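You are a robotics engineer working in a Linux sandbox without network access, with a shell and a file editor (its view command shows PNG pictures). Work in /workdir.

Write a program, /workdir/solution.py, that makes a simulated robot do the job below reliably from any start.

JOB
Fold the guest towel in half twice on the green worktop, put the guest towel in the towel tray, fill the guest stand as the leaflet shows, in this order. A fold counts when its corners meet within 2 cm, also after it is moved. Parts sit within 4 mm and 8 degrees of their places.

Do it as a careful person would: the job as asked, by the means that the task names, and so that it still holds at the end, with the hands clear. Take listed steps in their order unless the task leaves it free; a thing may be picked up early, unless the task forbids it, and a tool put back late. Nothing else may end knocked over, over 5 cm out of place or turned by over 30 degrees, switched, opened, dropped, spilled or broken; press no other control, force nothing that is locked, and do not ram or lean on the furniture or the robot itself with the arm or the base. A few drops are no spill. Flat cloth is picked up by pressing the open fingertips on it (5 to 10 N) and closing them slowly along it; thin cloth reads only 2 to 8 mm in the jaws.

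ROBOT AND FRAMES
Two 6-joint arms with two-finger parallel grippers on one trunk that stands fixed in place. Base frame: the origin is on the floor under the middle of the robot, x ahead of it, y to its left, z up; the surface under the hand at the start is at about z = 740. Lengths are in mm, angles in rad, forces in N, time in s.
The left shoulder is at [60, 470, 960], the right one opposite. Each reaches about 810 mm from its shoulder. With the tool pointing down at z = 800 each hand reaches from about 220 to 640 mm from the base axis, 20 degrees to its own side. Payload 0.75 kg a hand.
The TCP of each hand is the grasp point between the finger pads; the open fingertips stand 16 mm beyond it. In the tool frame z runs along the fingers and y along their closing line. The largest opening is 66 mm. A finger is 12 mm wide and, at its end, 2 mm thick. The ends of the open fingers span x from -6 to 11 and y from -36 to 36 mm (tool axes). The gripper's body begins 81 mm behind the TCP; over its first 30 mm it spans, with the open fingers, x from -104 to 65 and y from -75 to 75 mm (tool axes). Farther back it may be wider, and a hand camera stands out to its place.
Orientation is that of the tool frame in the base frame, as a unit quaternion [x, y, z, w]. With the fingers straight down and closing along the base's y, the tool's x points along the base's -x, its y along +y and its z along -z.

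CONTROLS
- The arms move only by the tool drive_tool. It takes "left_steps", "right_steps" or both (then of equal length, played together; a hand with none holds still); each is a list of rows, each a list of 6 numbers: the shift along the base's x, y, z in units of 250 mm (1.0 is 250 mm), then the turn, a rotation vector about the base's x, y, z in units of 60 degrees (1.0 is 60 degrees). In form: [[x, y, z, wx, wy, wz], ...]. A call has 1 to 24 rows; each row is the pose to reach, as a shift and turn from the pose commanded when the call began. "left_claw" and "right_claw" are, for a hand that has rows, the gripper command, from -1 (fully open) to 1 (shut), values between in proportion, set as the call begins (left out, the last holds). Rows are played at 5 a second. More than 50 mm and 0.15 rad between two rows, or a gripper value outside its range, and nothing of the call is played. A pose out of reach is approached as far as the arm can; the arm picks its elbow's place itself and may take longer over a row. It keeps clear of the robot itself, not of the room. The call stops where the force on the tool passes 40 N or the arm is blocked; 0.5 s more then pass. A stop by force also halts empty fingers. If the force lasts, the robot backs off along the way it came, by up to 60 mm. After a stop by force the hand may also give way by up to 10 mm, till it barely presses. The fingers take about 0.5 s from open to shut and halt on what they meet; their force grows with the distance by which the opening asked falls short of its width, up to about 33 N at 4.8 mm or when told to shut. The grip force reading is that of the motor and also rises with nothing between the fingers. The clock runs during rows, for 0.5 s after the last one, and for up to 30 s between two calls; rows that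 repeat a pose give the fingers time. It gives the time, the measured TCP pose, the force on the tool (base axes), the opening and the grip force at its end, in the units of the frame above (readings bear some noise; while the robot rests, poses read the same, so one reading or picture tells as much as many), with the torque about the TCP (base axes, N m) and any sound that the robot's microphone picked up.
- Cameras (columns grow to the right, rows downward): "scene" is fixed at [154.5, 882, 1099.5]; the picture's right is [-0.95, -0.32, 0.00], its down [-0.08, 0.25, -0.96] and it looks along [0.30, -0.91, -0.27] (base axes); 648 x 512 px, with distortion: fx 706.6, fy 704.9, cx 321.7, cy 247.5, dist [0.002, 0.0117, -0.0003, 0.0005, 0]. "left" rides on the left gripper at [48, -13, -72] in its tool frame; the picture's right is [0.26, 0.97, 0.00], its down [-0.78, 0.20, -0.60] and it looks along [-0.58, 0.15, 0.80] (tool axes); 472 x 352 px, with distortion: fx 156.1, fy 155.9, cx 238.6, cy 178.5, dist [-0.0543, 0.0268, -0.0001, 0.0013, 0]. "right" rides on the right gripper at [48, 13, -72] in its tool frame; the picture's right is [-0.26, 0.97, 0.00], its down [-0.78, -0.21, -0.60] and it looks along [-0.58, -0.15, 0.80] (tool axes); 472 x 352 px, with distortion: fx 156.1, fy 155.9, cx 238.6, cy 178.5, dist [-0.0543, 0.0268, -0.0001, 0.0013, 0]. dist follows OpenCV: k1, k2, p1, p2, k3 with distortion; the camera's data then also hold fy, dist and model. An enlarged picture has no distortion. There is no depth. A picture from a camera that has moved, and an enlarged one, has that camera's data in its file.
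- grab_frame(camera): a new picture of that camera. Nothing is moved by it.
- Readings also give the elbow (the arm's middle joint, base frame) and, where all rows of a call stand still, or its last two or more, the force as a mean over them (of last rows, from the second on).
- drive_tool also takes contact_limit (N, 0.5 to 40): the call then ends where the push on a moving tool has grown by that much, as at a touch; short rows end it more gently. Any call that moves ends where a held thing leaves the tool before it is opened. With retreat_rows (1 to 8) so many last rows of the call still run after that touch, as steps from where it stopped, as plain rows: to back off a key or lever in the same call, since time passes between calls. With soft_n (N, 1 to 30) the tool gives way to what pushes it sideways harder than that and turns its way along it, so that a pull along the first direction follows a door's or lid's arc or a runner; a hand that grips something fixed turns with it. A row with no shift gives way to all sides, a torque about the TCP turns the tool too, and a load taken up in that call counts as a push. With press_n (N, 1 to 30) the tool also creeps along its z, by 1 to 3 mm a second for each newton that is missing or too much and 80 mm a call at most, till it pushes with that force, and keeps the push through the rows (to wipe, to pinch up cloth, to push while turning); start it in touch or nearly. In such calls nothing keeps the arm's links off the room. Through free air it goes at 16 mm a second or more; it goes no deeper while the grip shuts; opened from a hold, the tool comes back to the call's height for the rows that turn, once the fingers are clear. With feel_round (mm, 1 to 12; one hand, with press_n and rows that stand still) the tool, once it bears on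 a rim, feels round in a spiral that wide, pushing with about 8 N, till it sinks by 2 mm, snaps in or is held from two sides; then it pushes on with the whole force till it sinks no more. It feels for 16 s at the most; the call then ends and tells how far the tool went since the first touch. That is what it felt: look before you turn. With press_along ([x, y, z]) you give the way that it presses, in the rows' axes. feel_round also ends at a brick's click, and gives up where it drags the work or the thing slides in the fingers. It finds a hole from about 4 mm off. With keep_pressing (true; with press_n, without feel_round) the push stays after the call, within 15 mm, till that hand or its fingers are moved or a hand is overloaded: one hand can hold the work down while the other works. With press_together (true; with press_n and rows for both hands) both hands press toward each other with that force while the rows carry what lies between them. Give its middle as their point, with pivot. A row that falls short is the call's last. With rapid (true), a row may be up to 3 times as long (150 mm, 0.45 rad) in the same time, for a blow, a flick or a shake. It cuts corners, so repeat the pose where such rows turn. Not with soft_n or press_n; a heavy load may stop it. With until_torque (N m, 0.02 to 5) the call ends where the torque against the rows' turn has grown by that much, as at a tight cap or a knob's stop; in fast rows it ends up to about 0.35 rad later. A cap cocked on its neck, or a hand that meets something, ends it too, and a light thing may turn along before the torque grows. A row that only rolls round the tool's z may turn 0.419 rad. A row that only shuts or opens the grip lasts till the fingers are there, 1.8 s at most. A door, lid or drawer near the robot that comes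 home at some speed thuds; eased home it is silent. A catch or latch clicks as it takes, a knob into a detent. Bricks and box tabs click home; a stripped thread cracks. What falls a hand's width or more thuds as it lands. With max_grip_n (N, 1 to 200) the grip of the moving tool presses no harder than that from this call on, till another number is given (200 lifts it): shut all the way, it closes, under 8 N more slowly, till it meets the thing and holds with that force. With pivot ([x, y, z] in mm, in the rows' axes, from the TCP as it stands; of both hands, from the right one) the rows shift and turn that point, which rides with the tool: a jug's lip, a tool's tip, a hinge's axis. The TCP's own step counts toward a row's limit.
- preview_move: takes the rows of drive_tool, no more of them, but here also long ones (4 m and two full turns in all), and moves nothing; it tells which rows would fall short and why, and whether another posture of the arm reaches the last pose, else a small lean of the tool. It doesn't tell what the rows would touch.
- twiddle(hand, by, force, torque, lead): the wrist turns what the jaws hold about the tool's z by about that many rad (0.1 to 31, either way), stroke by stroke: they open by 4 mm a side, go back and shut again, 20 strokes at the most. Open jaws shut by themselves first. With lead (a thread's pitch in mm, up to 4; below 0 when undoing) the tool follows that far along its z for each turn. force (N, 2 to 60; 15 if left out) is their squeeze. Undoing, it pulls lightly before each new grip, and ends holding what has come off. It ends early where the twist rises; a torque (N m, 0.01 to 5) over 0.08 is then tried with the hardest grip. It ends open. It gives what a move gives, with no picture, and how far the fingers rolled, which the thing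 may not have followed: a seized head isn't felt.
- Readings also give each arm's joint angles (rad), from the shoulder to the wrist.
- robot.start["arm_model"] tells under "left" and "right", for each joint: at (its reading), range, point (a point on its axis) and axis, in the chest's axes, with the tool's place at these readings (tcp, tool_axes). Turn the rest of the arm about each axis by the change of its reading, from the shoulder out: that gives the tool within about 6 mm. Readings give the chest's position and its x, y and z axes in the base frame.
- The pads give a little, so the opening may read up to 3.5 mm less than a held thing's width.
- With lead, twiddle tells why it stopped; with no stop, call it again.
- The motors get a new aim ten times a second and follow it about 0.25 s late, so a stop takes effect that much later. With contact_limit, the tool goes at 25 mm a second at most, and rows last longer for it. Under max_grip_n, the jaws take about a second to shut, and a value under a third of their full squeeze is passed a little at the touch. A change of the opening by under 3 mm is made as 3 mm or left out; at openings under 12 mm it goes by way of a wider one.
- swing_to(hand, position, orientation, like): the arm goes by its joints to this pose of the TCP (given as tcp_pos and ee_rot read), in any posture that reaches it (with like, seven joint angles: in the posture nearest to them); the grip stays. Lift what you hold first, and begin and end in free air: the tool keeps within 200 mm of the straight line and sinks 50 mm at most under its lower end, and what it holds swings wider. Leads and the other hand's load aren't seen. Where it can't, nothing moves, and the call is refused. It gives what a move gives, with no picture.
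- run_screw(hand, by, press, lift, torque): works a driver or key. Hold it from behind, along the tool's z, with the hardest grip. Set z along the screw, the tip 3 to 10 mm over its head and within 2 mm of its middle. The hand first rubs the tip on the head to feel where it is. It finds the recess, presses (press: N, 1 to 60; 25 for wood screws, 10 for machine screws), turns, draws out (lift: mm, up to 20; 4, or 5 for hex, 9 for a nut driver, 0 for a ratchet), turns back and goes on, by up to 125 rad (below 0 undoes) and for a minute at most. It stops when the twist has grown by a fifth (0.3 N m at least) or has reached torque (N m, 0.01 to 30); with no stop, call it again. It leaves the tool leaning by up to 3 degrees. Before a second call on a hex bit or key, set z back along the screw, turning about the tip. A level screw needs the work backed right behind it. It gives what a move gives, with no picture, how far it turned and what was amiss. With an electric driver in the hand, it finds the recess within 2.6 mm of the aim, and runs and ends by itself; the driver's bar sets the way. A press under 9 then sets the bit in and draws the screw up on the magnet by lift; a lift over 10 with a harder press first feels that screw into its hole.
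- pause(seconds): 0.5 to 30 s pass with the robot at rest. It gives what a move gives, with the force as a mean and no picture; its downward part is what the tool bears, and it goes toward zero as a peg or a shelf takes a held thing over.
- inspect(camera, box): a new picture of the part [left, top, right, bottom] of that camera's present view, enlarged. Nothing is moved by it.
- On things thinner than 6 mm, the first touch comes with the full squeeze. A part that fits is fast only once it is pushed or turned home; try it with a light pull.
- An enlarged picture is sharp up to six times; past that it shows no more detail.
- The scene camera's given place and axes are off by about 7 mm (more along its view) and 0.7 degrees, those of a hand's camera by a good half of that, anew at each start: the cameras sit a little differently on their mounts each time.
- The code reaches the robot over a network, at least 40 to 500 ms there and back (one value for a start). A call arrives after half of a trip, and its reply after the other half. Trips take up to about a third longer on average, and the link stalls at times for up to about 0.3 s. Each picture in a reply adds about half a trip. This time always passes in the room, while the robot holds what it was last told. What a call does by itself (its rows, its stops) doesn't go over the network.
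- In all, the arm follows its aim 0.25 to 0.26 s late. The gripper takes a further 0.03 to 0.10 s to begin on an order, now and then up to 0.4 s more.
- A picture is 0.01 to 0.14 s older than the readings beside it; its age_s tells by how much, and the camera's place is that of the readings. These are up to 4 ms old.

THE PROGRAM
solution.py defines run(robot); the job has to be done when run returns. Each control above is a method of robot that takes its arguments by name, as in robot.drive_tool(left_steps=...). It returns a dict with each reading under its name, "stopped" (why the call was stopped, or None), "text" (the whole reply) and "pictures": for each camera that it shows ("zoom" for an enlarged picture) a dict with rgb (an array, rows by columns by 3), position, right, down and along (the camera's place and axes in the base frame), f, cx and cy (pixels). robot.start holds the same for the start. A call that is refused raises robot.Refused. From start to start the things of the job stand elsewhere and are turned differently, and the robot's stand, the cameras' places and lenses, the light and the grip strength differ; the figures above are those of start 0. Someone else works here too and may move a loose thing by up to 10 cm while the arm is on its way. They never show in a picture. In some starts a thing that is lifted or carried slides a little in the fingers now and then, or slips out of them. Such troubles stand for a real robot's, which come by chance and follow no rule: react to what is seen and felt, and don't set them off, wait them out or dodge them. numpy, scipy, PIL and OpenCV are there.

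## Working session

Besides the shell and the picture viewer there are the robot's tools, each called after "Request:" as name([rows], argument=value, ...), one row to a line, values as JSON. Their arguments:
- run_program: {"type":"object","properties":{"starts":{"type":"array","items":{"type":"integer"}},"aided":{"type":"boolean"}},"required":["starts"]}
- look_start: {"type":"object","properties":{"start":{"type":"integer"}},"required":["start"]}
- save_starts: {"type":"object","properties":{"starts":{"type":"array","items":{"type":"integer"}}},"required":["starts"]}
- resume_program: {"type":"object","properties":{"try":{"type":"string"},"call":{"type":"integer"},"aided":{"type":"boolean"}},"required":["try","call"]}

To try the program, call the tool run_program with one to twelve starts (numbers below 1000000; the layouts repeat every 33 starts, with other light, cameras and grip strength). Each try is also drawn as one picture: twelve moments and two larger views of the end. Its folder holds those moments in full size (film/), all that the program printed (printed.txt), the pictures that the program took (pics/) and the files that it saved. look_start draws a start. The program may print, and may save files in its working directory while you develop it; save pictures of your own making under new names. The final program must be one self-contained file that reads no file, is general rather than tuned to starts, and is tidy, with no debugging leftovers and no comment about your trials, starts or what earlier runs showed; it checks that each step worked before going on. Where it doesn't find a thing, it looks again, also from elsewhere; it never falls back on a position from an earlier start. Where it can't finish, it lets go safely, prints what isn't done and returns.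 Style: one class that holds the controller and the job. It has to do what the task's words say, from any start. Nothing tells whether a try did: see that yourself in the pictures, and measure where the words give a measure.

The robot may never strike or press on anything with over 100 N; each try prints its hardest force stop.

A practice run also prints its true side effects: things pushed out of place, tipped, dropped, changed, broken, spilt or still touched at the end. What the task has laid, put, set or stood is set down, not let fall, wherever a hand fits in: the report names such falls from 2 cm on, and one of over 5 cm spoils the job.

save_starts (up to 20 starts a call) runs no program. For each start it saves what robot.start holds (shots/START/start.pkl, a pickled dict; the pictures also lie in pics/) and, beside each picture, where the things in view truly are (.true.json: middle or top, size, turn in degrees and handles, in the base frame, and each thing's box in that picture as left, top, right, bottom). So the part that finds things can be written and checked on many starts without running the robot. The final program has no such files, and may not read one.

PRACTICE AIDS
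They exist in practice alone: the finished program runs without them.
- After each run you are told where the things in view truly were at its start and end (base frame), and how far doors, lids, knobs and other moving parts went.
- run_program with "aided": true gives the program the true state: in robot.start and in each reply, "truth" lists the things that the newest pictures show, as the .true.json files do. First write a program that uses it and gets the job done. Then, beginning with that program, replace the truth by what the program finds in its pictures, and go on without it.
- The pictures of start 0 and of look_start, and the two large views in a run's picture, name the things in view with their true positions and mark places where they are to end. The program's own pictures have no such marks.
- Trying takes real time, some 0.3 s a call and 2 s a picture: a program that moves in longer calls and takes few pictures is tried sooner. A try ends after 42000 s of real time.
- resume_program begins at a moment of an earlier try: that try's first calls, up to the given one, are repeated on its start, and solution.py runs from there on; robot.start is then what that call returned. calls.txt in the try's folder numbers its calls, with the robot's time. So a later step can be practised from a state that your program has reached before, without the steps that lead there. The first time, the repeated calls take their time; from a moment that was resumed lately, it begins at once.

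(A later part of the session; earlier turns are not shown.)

```bash
cd /workdir; wc src/*.py; sed -n 1,330p src/60_towel.py
```

```text
   218   1285   9539 src/00_head.py
   275   1790  15055 src/10_motion.py
   417   2934  25575 src/20_vision.py
    92    546   5281 src/30_survey.py
   156   1107   9512 src/40_cloth_vision.py
   303   1813  16514 src/50_parts.py
   527   3586  30533 src/60_towel.py
    66    291   2972 src/70_job.py
     4      3     39 src/90_run.py
  2058  13355 115020 total

    # ------------------------------------------------------------------ making room

    def choose_bench(self):
        """Where and along which heading to fold: clear of what stays put, with all grips within reach."""
        centres = box_points(np.arange(380, 541, 8.0), np.arange(-260, 101, 8.0), TABLE)
        cloth = box_points(np.linspace(-120, 130, 11), np.linspace(-150, 150, 13), 5)
        options = []
        for way in np.arange(0.3, 1.01, 0.1):
            frame = turn(UP * way).T
            points = centres[:, None] + cloth @ frame
            margin = sample(self.ground.margin.astype(np.float32), to_cells(points)[..., ::-1])
            room = np.minimum(self.clearance(points, PARTS + ["towel"]), np.where(margin > 0, margin, -60)).min(1)
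            merit = 40 * (1 - np.exp(-room / 25)) - 0.1 * length(centres - (430, -80, TABLE)) - 15 * abs(way - 0.6)
            merit -= 0.3 * np.maximum(length((centres + (78, 30, 0) @ frame - self.arms["left"].shoulder)[:, :2]) - 665, 0)
            for hand, place, heading_off, roll in (("left", (-90, 118), 0, 0.1), ("right", (-80, -118), 0, 0.1),
                                                   ("left", (90, 115), -np.pi / 2, 0.2), ("right", (-85, 135), -np.pi / 2, 0.2)):
                rot = self.hem_axes(way + heading_off, SIDES[hand], roll, 0.38)
                for lift in (0, 30):
                    merit -= 30 * ~self.reaches(hand, centres + at(place, lift) @ frame - TIP * rot[:, 2], rot)
            options.append(Bag(middle=centres[merit.argmax()], way=way, merit=merit.max(), room=room[merit.argmax()]))
        return max(options, key=lambda option: option.merit)

    def out_of_the_way(self, points, thing, spare=15.0):
        """Whether the thing, at these points, is safe from the cloth and from the hands that fold it."""
        tall = thing.size[2] > 20
        local = np.abs((points - self.bench.middle) @ turn(UP * self.bench.way))[..., :2]
        gap = length(np.maximum(local - (110, 140), 0)) - (105 if tall else 55)
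        swept = np.vstack([np.argwhere(self.ground.towel), to_cells(ring(0, 50, (0, HANGERS["left"][1]), (HANGERS["left"][0], 0)))])
        around = ndimage.distance_transform_edt(~paint(MAP_SHAPE, [swept[:, ::-1]])) * CELL
        cells = tuple(np.moveaxis(np.clip(to_cells(points).astype(int), 0, np.array(MAP_SHAPE) - 1), -1, 0))
        return np.minimum(gap, around[cells] - (45 if tall else 20)) > thing.size[1] + spare

    def clear_bench(self):
        """Sets the parts aside that stand where the towel is to be handled, as far as there is room for them."""
        def parked(thing):
            return thing.moves >= 3 or self.out_of_the_way(self.place_of(thing)[0], thing, 0)

        for _ in range(2 * len(PARTS)):
            worth = {thing.name: self.plan_parking(thing).worth + 0.1 * thing.size[2]
                     for thing in map(self.things.get, PARTS) if thing.known and not parked(thing)}
            if max(worth.values(), default=-np.inf) == -np.inf:
                worth and print("LEFT STANDING", list(worth))  # DEBUG
                return
            thing = self.things[max(worth, key=worth.get)]
            self.bring(thing, lambda: parked(thing), lambda: self.plan_parking(thing))

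    def plan_parking(self, thing):
        """A move out of the way or, failing that, to a spot from which the other hand can take over."""
        plan = self.plan_detour(thing, self.out_of_the_way)
        if plan.merit < -10:
            plan = self.plan_detour(thing)
            plan.worth -= 30
        return plan

    # ------------------------------------------------------------------ holding cloth

    @staticmethod
    def hem_axes(way, side, roll, tilt):
        """Fingers that close along a heading, the hand leaned back by `roll` and to its camera's side by `tilt`."""
        return turn(np.cross(heading(way), UP) * roll) @ tool_axes(way - side * np.pi / 2, tilt)

    def hem_pose(self, hand, tips, way, roll=0.0, tilt=0.3):
        """The pose with the fingertips at a point, leaned otherwise where reach or the crossbeam ask for it."""
        for eased in np.arange(roll, roll - 0.7, -0.05):
            rot = self.hem_axes(way, SIDES[hand], eased, tilt)
            rot = self.within_reach(hand, tips - TIP * rot[:, 2], rot)[1]
            if self.reaches(hand, tips - TIP * rot[:, 2], rot, ARM_LENGTH):
                break
        return tips - TIP * rot[:, 2], rot

    def edge_pose(self, hand, edge, way, opening, roll, tilt):
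        """The pose with one fingertip on the worktop just outside an edge and the other on the cloth."""
        tips = edge + heading(way) * (opening / 2 * np.cos(roll) - 5) + UP * opening / 2 * np.sin(roll)
        pos, rot = self.hem_pose(hand, tips, way, roll, tilt)
        return pos + UP * 6 * abs(rot[2, 0]), rot

    def top_pose(self, hand, point, yaws, opening):
        """The pose with both fingertips on the cloth, at the first of these yaws that can be had."""
        skip = ["towel"] + ["tray"] * int(self.inside_tray(point) > 45)
        for yaw in yaws:
            for tilt in np.arange(0, 0.76, 0.04):
                rot = tool_axes(yaw, tilt)
                pos = at(point, TABLE + 6 * np.sin(tilt)) - TIP * rot[:, 2]
                if (self.reaches(hand, pos + np.outer((0, 40), UP), rot).all()
                        and self.hand_clearance(pos + 5 * UP, rot, opening, skip) > 0):
                    return pos, rot
        return None

    def holds_cloth(self, hand):
        return 0.1 < self.width(hand) < 25

    def pinch(self, poses, opening, hover=18, scoop=()):
        """Presses the fingertips down, shuts them and lifts. Lets go again unless every hand has cloth.

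        For several layers the lower finger scoops along the worktop first, in stages of (opening, advance).
        """
        def above(*heights):
            return {hand: [(pos + UP * height, rot) for height in heights] for hand, (pos, rot) in poses.items()}

        self.follow(above(hover + 17, hover), grip=dict.fromkeys(poses, opening), hold=1, max_grip_n=FULL_GRIP)
        self.settle({hand: way[0] for hand, way in above(hover).items()}, 1.5)
        self.follow(above(hover / 3), pace=6, hold=1)
        self.stay(poses, 7, press_n=7, press_along=[0, 0, -1])
        self.note("pressed", [(self.pose(h)[0] - poses[h][0]).round(1) for h in poses], pic=False)  # DEBUG
        for width, advance in scoop:
            shifts = {hand: advance * unit(at(rot[:, 1] * rot[2, 1], 0)) for hand, (_, rot) in poses.items()}
            self.stay(poses, 5, grip=width, shifts=shifts, press_n=7, press_along=[0, 0, -1])
        self.stay(poses, 3, grip=0, press_n=7, press_along=[0, 0, -1])
        try:
            self.carry(above(35), pace=15, hold=1)
            self.note("pinched")  # DEBUG
            return True
        except Trouble:
            self.note("missed")  # DEBUG
            self.follow(above(8), pace=15)
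            self.stay(poses, 2, grip=opening + 6)
            self.follow(above(50))
            return False

    def carry(self, paths, **options):
        self.follow(paths, **options)
        if not all(map(self.holds_cloth, paths)):
            raise Trouble("the towel slipped out")

    def abreast(self, hem, span, *stages, aside=0.0):
        """Paths for the two hands side by side. A stage is (ahead of the hem, above the worktop, roll)."""
        ahead, left = heading(hem.way), heading(hem.way + np.pi / 2)
        return {hand: [self.hem_pose(hand, hem.middle + left * (side * span / 2 + aside) + ahead * far + UP * high, hem.way, roll)
                       for far, high, roll in stages] for hand, side in SIDES.items()}

    def bench_line(self, ahead, left=0.0):
        return Bag(middle=self.bench.middle + turn(UP * self.bench.way) @ (ahead, left, 0), way=self.bench.way)

    def let_towel_down(self):
        """Lays down the cloth that the hands still hold, drawn out so that its lower end lies free, and opens them."""
        holders = [hand for hand in HANDS if self.bench and self.holds_cloth(hand)]
        if not holders:
            return
        self.rest(*[hand for hand in HANDS if hand not in holders])
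        paths = {}
        for hand in holders:
            pos, rot = self.pose(hand)
            if len(holders) == 1 and pos[2] > TABLE + 70:
                points = [self.bench_line(far).middle + UP * high for far, high in ((-120, 500), (-90, 380), (100, 150), (70, 50))]
                paths[hand] = [self.within_reach(hand, point, tool_axes(self.outward(hand, point))) for point in points]
            else:
                lowered = at(pos, min(pos[2], TABLE + 70))
                paths[hand] = [self.within_reach(hand, lowered, tool_axes(bearing(rot[:, 1]) - np.pi / 2, 0.35))]
        try:
            self.follow(paths, pace=25)
        finally:
            self.stay(holders, 2, grip=OPEN)

    # ------------------------------------------------------------------ opening the towel out

    def heap_end(self, earlier=None):
        """The towel's middle, and a pose to pinch it just inside the end that sticks out most and that the right hand gets at."""
        points = MAP_POINTS[self.ground.towel]
        if not len(points):
            raise Trouble("the towel isn't to be seen")
        middle = at(points.mean(0), TABLE)
        worth = length(points - middle[:2] + (25, 0)) + (0 if earlier is None else 25 * (length(points - earlier[:2]) < 40))
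        for _ in range(8):
            tip = at(points[worth.argmax()], TABLE)
            inward = unit(at(points[length(points - tip[:2]) < 80].mean(0), TABLE) - tip)
            pose = self.top_pose("right", tip + 45 * inward, self.outward("right", tip) + np.array([0, 0.6, -0.6]), 56)
            if pose:
                return Bag(middle=middle, tip=tip, inward=inward, pose=pose)
            worth[length(points - tip[:2]) < 60] = 0
        raise Trouble("the towel is out of reach")

    def take_heap(self):
        """The right hand takes the towel, however it lies, by one of its ends. Returns the towel's middle."""
        self.rest("left")
        for attempt in range(6):
            end = self.heap_end()
            self.travel({"right": self.viewpoint("right", end.tip + 45 * end.inward, 130)}, grip={"right": OPEN})
            seen = self.see_towel("right", CLOTH + 4) is not None
            before, end = end, self.heap_end(end.tip)
            if not seen or length(end.tip - before.tip) > 25 + 40 * attempt:
                self.travel({"right": self.viewpoint("right", end.middle, 280)})
                self.see_towel("right", CLOTH + 4)
            elif self.pinch({"right": (end.pose[0] + end.inward * (0, 8, -6)[attempt % 3], end.pose[1])}, 56, 26):
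                return end.middle
        raise Trouble("the fingers don't get hold of the towel")

    def hang_up(self, hand, middle):
        """Lifts the towel over its middle, so that it sweeps over nothing, till it hangs free."""
        pos, hanger = self.pose(hand)[0], HANGERS[hand]
        points = pos + 55 * UP, at(middle, TABLE + 260), at((middle + hanger) / 2, TABLE + 480), hanger
        self.rest(OTHER[hand])
        self.carry({hand: [self.hanging_pose(hand, point) for point in points]})

    def hanging_pose(self, hand, pos, tilt=0.3, twist=0.0):
        """A pose for the upper hand, leaned no farther than its wrist can steer."""
        yaw = self.outward(hand, pos) + twist
        while tilt > 0.8 and self.wrist_bend(hand, pos, tool_axes(yaw, tilt)) < 0.3:
            tilt -= 0.05
        return self.within_reach(hand, pos, tool_axes(yaw, tilt))

    @staticmethod
    def side_pose(hand, point, back, aside, up, tilt=1.5):
        """A pose near a point, the fingers level and pointing across, toward the other arm."""
        way = -SIDES[hand] * np.pi / 2
        return point + turn(UP * way) @ (-back, aside * SIDES[hand], up), tool_axes(way, tilt)

    def find_lowest_point(self, hand, twist):
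        """Brings the lowest point of the hanging towel to a handy height and sights it from several places, or gives None."""
        def sight(station, near, within):
            self.follow({hand: [self.side_pose(hand, tip, *station)]}, hold=4, grip={hand: OPEN}, max_grip_n=FULL_GRIP)
            return self.lowest_ray(hand, near, within)

        holder, hanger = OTHER[hand], HANGERS[OTHER[hand]]
        tip = at(hanger, TABLE + 230)
        self.follow({hand: [self.side_pose(hand, tip, 210, 30, 30, 1.5 if twist else 0.8)]}, grip={hand: OPEN}, pace=40)
        if twist:
            self.carry({holder: [self.hanging_pose(holder, self.pose(holder)[0], 1.5, twist)]}, hold=4)
        for _ in range(5):
            seen, top = sight((170, -35, 0), hanger, 140), self.pose(holder)[0]
            if not seen:
                return None
            origin, ray = seen
            point = origin + ray * 230 / length(ray[:2])
            sink = np.clip(point[2] - tip[2], top[2] - hanger[2], 100)
            if abs(sink) < 50:
                break
            self.carry({holder: [self.hanging_pose(holder, top - UP * sink, 1.5 if twist else 1.0, twist)]})
        tip, information = point, 0.15 * np.eye(3) - 0.145 * np.outer(ray, ray)
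        pull = information @ tip
        for station in ((110, -85, 25), (80, 0, 25), (55, -5, 10)):
            seen = sight(station, tip, 80)
            if seen:
                across = np.eye(3) - np.outer(seen[1], seen[1])
                information, pull = information + across, pull + across @ seen[0]
                tip = tip + np.clip(np.linalg.solve(information, pull) - tip, -70, 70)
            self.note("tip", tip, pic=None)  # DEBUG
            if abs(tip[2] - TABLE - 240) > 100 or length((tip - hanger)[:2]) > 150:
                return None
        return tip

    def take_lowest_point(self, hand):
        """Takes the lowest point of the hanging towel, from the side and from below. Returns how far down it was.

        After a miss the towel is turned, so that the fingers meet the faces of the corner and not its edges.
        """
        for attempt, twist in enumerate((0, 0.75, -0.75, 0.3, -0.3)):
            tip = self.find_lowest_point(hand, twist)
            if tip is None:
                self.note("unseen")  # DEBUG
                continue
            stations = (45, 0, -14), (0, 0, -14), (-2 * attempt, 0, 15 + 2 * attempt)
            self.follow({hand: [self.side_pose(hand, tip, *station) for station in stations]}, pace=15, hold=1)
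            self.stay([hand], 3, grip=0)
            self.note("took", length(self.pose("left")[0] - self.pose("right")[0]))  # DEBUG
            if not self.holds_cloth(OTHER[hand]):
                raise Trouble("the towel slipped out")
            if self.holds_cloth(hand):
                return length(self.pose("left")[0] - self.pose("right")[0])
        raise Trouble("the fingers miss the hanging towel")

    def draw_apart(self, low, goal, toward, slope, axes):
        """Takes the lower hand to a goal while the upper one swings down round it by `slope`, toward a heading."""
        poses = {hand: self.pose(hand) for hand in (low, OTHER[low])}
        reach = max(length(poses["left"][0] - poses["right"][0]) - 10, 85)
        paths = {hand: [] for hand in poses}
        for part in np.linspace(0.2, 1, 5):
            first = poses[low][0] + (goal - poses[low][0]) * part
            second = first + (heading(toward) * np.sin(slope * part) + UP * np.cos(slope * part)) * reach
            for (hand, (_, rot)), pos in zip(poses.items(), (first, second)):
                paths[hand].append(self.within_reach(hand, pos, turn(rotvec(axes[hand] @ rot.T) * part) @ rot))
        self.carry(paths, hold=3)

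    def take_diagonal(self, holder, by_corner):
        """Passes the towel from hand to hand by its lowest point till it hangs at full length, by opposite corners.

        Returns the lower hand and the length of cloth between the hands.
        """
        for _ in range(10):
            hand, side = OTHER[holder], -SIDES[holder]
            drop = self.take_lowest_point(hand)
            if by_corner and drop > 395 and max(map(self.width, HANDS)) < 5:
                return hand, max(drop, 440)
            self.draw_apart(hand, HANGERS[hand], -side * np.pi / 2, 2.3,
                            {hand: tool_axes(-side * 1.05, 1.2), holder: tool_axes(side * 1.3, 0.9)})
            self.stay([holder], 3, grip=OPEN)
            holder, by_corner = hand, True
            self.note("passed")  # DEBUG
        raise Trouble("the towel doesn't fall open")

    def lay_diagonal(self, low, reach):
        """Draws the towel over the worktop by its diagonal, which lays the two free corners out. The right hand lets go."""
        def place(hand, far, high):
            return self.bench.middle + ahead * far + UP * high + right * ((hand == "right") * reach - 205)

        way = self.bench.way / 2
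        ahead, right = heading(way), heading(way - np.pi / 2)
        axes = {"left": tool_axes(way - np.pi / 2, 0.6), "right": tool_axes(way + 1.1, 0.4)}
        self.draw_apart(low, place(low, -140, 320), way - SIDES[low] * np.pi / 2, np.pi / 2, axes)
        self.note("diagonal", low)  # DEBUG
        self.carry({hand: [self.within_reach(hand, place(hand, *stage), axes[hand])
                           for stage in ((-140, 255), (35, 155), (75, 90))] for hand in HANDS}, hold=1, pace=20)
        self.move("right", place("right", 75, 60) - 25 * right, hold=1)
        self.stay(["right"], 2, grip=OPEN)

    def take_free_corner(self):
        """The right hand takes the flat corner nearest to the one in the left hand. Returns how far apart they lay, or None."""
        way, held = self.bench.way / 2, self.pose("left")[0]
        for attempt in range(2):
            view = self.viewpoint("right", held + turn(UP * way) @ (-150, -140, 0), 200, way + 0.3 + 0.5 * attempt)
            self.travel({"right": view}, grip={"right": OPEN})
            corners = self.flat_corners(self.see_towel("right"))
            self.note("crown", [(int(length(c.tip - held)), round(c.flaw, 1)) for c in corners])  # DEBUG
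            corners = [one for one in corners if 135 < length(one.tip - held) < LONG and one.flaw < 6.8
                       and one.inward @ heading(way) > 0.5]
            if corners:
                corner = min(corners, key=lambda one: length(one.tip - held))
                across = bearing(corner.inward) - np.pi / 4
                pose = self.edge_pose("right", corner.tip + INSET * heading(across + np.pi / 2), across, 40, 0.1, 0.35)
                if self.pinch({"right": pose}, 40):
                    return length(corner.tip - held)
        return None

    def spread_out(self):
        """Hangs the towel by the two corners and lays its lower half out flat.

        The diagonal fold leaves the cloth wound round the left corner, so that hand rises first and unwinds it.
        """
        def paths(span, *stages, unwound=2.3):
            both = self.abreast(line, span, *stages)
```

```bash
cd /workdir; sed -n 331,800p src/60_towel.py
```

```text
            both["left"] = [(pos - 20 * UP, rot @ turn(UP * -unwound)) for pos, rot in both["left"]]
            return both

        line = self.bench_line(-110, -15)
        rising = paths(250, (130, 220, 0), unwound=0.7)["left"] + paths(160, (30, 520, 0))["left"]
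        self.carry({"left": rising, "right": [self.hem_pose("right", self.bench_line(-85, left).middle + UP * high, line.way, 0, tilt)
                                              for left, high, tilt in ((-45, 180, 0.3), (-80, 330, 0.8))]}, hold=3)
        self.carry(paths(228, (-70, 425, 0)), hold=4)
        self.note("edge")  # DEBUG
        self.carry(paths(228, (-70, 405, 0), (25, 367, 0), (110, 320, 0), (215, 170, 0), (225, 95, 0), (210, 50, 0)), pace=20, hold=1)
        self.stay(HANDS, 2, grip=50)
        self.follow(paths(228, (190, 130, 0)))
        self.follow(paths(240, (130, 190, 0), unwound=1.0))

    def open_out(self):
        """Gets the towel to lie with one short hem flat. Returns where that should be."""
        holder, middle, apart = "right", self.take_heap(), None
        for _ in range(4):
            self.hang_up(holder, middle)
            self.lay_diagonal(*self.take_diagonal(holder, by_corner=bool(apart)))
            apart = self.take_free_corner()
            if apart and apart < SHORT + 10:
                self.spread_out()
                return Bag(**vars(self.bench_line(-90)), width=SHORT)
            if apart:
                self.stay(["left"], 2, grip=OPEN)
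            holder, middle = "right" if apart else "left", self.bench.middle
        raise Trouble("the towel doesn't open out")

    # ------------------------------------------------------------------ folding

    def look_down(self, middle, way):
        """Both hands' outlines of the towel, from its two sides."""
        self.follow(self.abreast(Bag(middle=middle, way=way), 230, (0, 190, 0)), hold=2, grip=dict.fromkeys(HANDS, OPEN))
        return [self.see_towel(hand) for hand in HANDS]

    def find_hem(self, hem):
        """The pair of clean corners, a hem's width apart, that is most like the hem expected."""
        outlines = self.look_down(hem.middle + 40 * heading(hem.way), hem.way)
        corners = [corner for outline in outlines for corner in self.flat_corners(outline)]
        self.note("dump", [(c.tip[:2].astype(int).tolist(), round(c.flaw, 1)) for c in corners])  # DEBUG
        options = []
        for left in corners:
            for right in corners:
                found = self.hem_between(left.tip, right.tip)
                skew = max(abs(wrap(bearing(one.inward) - found.way + side * np.pi / 4)) for one, side in ((left, 1), (right, -1)))
                if abs(found.width - hem.width) < 18 and abs(wrap(found.way - hem.way)) < 0.7 and skew < 0.3:
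                    options.append((left.flaw + right.flaw, found))
        if not options:
            raise Trouble("the towel's hem doesn't lie flat")
        return min(options, key=lambda option: option[0])[1]

    def take_hem(self, find, opening, roll, tilts, scoop=()):
        """Both hands take the hem that `find` gives, each close to a corner."""
        for _ in range(5):
            hem = find()
            span = hem.width - 2 * INSET
            self.follow(self.abreast(hem, max(span, 200), (15, 150, 0)))
            self.follow(self.abreast(hem, span + 20, (15, 75, 0)), hold=2, grip=dict.fromkeys(HANDS, opening))
            if self.see_hem(hem, 32):
                to_left = heading(hem.way + np.pi / 2) * (hem.width / 2 - INSET)
                if self.pinch({hand: self.edge_pose(hand, hem.middle + side * to_left, hem.way, opening, roll, tilt)
                               for (hand, side), tilt in zip(SIDES.items(), tilts)}, opening, scoop=scoop):
                    return hem
        raise Trouble("the fingers don't get hold of the hem")

    def close_fold(self, foot, sense, roll, height, bite, aside, seers):
        """Brings the hem in the hands over to the lower corners, which lie at about `foot`, and lets go.

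        With sense 1 the hands come from the far side, with -1 from the near side.
        Returns how far the cloth now sticks out beyond the lower corner under the right hand.
        """
        def paths(*stages):
            return self.abreast(foot, span, *[(sense * far, high, lean) for far, high, lean in stages], aside=aside)

        span = foot.width - 2 * INSET + 2
        for attempt in range(3):
            self.carry(paths((bite + 55 + 25 * attempt, 65 + 15 * attempt, 0.6 * roll)), pace=15, hold=2)
            if self.see_hem(foot, 60 + 10 * attempt, sense, seers):
                break
        else:
            raise Trouble("the lower corners don't lie flat")
        self.carry(paths((bite + 14, height + 18, roll)), pace=15, hold=2)
        self.see_hem(foot, 20, sense, seers)
        self.carry(paths((bite, height, roll)), pace=10, hold=1)
        self.note("end")  # DEBUG
        self.follow(paths((bite - 9, height + 3, roll)), grip=dict.fromkeys(HANDS, 18), hold=1)
        span += 10
        self.follow(paths((bite - 22, height + 14, roll), (bite - 28, height + 50, roll)), 20, 2, dict.fromkeys(HANDS, 44))
        lower = foot.middle
        if not self.see_hem(foot, 30, sense, ["right"]):
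            print("NO CORNER")  # DEBUG
        self.note("jut", (foot.middle - lower) @ turn(UP * self.bench.way), pic=None)  # DEBUG
        return foot.middle - lower

    def first_fold(self, hem):
        """Hangs the towel by a hem, lays its lower half down and brings the hem back over it.

        The hem is laid a little aside, since the second fold shifts the inner layer against the outer one.
        """
        hem = self.take_hem(lambda: self.find_hem(hem), 36, 0.1, (0.35, 0.35))
        span, foot = SHORT - 2 * INSET, Bag(**vars(self.bench_line(-LONG / 4)), width=SHORT)
        self.carry(self.abreast(hem, span, (100, 210, 0), (100, 400, 0)))
        self.carry(self.abreast(foot, span, (-70, 400, 0), aside=-8), hold=5, pace=25)
        self.note("hang")  # DEBUG
        self.carry(self.abreast(foot, span, (30, 364, 0), (120, 322, 0), (245, 166, 0), (160, 120, 0.1)), pace=20)
        jut = self.close_fold(foot, 1, roll=0.5, height=18, bite=23, aside=-8, seers=HANDS)
        return Bag(middle=foot.middle + heading(foot.way) * LONG / 4, way=foot.way, jut=jut)

    def second_fold(self, sheet):
        """Lifts the left edge, draws the towel in till the right edge is within reach, and lays the one on the other."""
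        def left_edge():
            self.measure_fold(sheet, HALVED, (10, 22))
            way = sheet.way - np.pi / 2
            return Bag(middle=sheet.middle - heading(way) * sheet.size[1] / 2, way=way, width=sheet.size[0])

        edge = self.take_hem(left_edge, 44, 0.3, (0.45, 0.2), scoop=((36, 4), (26, 5), (14, 5)))
        span, ahead = edge.width - 2 * INSET, heading(edge.way)
        for drawn in range(120, 200, 10):
            farthest = edge.middle + turn(UP * edge.way) @ (SHORT - 22 - drawn, span / 2, 0)
            if length((farthest - self.arms["left"].shoulder)[:2]) < 670:
                break
        foot = Bag(middle=edge.middle + ahead * (SHORT + 10 - drawn), way=edge.way, width=edge.width)
        self.carry(self.abreast(edge, span, (10, 70, 0), (105 - drawn, 150, 0)), pace=15, hold=1)
        self.note("hang", drawn)  # DEBUG
        self.carry(self.abreast(foot, span, (-140, 120, -0.1), (-105, 95, -0.15)), pace=15)
        jut = self.close_fold(foot, -1, roll=-0.5, height=26, bite=24, aside=0, seers=["right"])
        if length(sheet.jut + jut) > 25:
            raise Trouble("the towel's corners don't meet")
        return Bag(middle=foot.middle - heading(foot.way) * SHORT / 4, way=foot.way + np.pi / 2)

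    @staticmethod
    def check_fold(sheet, size, slack):
        """A folded towel has its proper size and fills its rectangle only if its corners meet."""
        if (np.abs(sheet.size - size) > slack).any() or sheet.fill < 0.86:
            raise Trouble("the towel's corners don't meet")

    def measure_fold(self, sheet, size, slack):
        """Brings up to date where the folded towel lies, and checks the fold."""
        for _ in range(2):
            before = sheet.middle
            vars(sheet).update(vars(self.sheet(self.look_down(sheet.middle, sheet.way), sheet.way)))
            if length(sheet.middle - before) < 35:
                break
        self.note("sheet", sheet)  # DEBUG
        self.check_fold(sheet, size, slack)

    # ------------------------------------------------------------------ the tray

    def take_pack(self, pack):
        """The right hand lifts the folded towel by the end where its corners meet, all four layers in its fingers."""
        for _ in range(4):
            self.measure_fold(pack, QUARTERED, (11, 10))
            way = pack.way
            edge = pack.middle + turn(UP * way) @ (-pack.size[0] / 2, -8, 0)
            self.rest("left")
            self.follow(self.single_file(edge, way, (20, 110, 0)), hold=2)
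            seen = self.sheet([self.see_towel("right", TABLE + 12)], way)
            self.note("close", pic=None)  # DEBUG
            pose = self.edge_pose("right", edge, way, 60, 0.4, 0.0)
            if length(seen.middle - pack.middle) < 15 and self.pinch({"right": pose}, 60, 28, ((50, 5), (40, 4), (28, 0))):
                return self.carry(self.single_file(edge, way, (30, 50, 0.4), (80, 120, 0), (120, 225, 0)), pace=20, hold=2)
        raise Trouble("the fingers don't get hold of the folded towel")

    def single_file(self, origin, way, *stages):
        """A path for the right hand alone. A stage is (ahead of the origin, above it, roll)."""
        return {"right": [self.hem_pose("right", origin + heading(way) * far + UP * high, way, roll, 0.0)
                          for far, high, roll in stages]}

    def inside_tray(self, points):
        """How far these points are inside the tray's walls."""
        pos, rot = self.place_of(self.things["tray"])
        return (TRAY_INSIDE - np.abs((points[..., :2] - pos[:2]) @ rot[:2, :2])).min(-1)

    def stow(self, pack):
        """Draws the folded towel into the tray, and looks whether it lies inside and is still folded."""
        tray = self.things["tray"]
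        self.take_pack(pack)
        self.note("lift")  # DEBUG
        for _ in range(3):
            middle, rot = self.place_of(tray)
            way = bearing(rot[:, 1] * np.sign(rot[0, 1]))
            end = middle + heading(way) * (LONG / 4 + 12) + 4 * UP
            self.carry(self.single_file(end, way, (15, 225, 0)), pace=25, hold=4)
            self.look("right", ["tray"])
            self.note("over", self.place_of(tray)[0] - middle)  # DEBUG
            if length(self.place_of(tray)[0] - middle) < 8:
                break
        self.carry(self.single_file(end, way, (15, 178, 0), (-50, 148, 0.25), (-136, 60, 0.25), (-175, 22, 0.25)), pace=15, hold=2)
        self.stay(["right"], 2, grip=50)
        self.follow(self.single_file(end, way, (-183, 47, 0.25), (-190, 85, 0.25)), pace=20)
        self.travel({"right": self.viewpoint("right", middle, 240)}, grip={"right": OPEN})
        outline = self.see_towel("right", TABLE + 20)
        self.note("stowed", self.sheet([outline], way), self.inside_tray(outline.points).min())  # DEBUG
        self.check_fold(self.sheet([outline], way), QUARTERED, (14, 12))
        if self.inside_tray(outline.points).min() < -2:
            raise Trouble("the towel lies on the tray's rim")
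```

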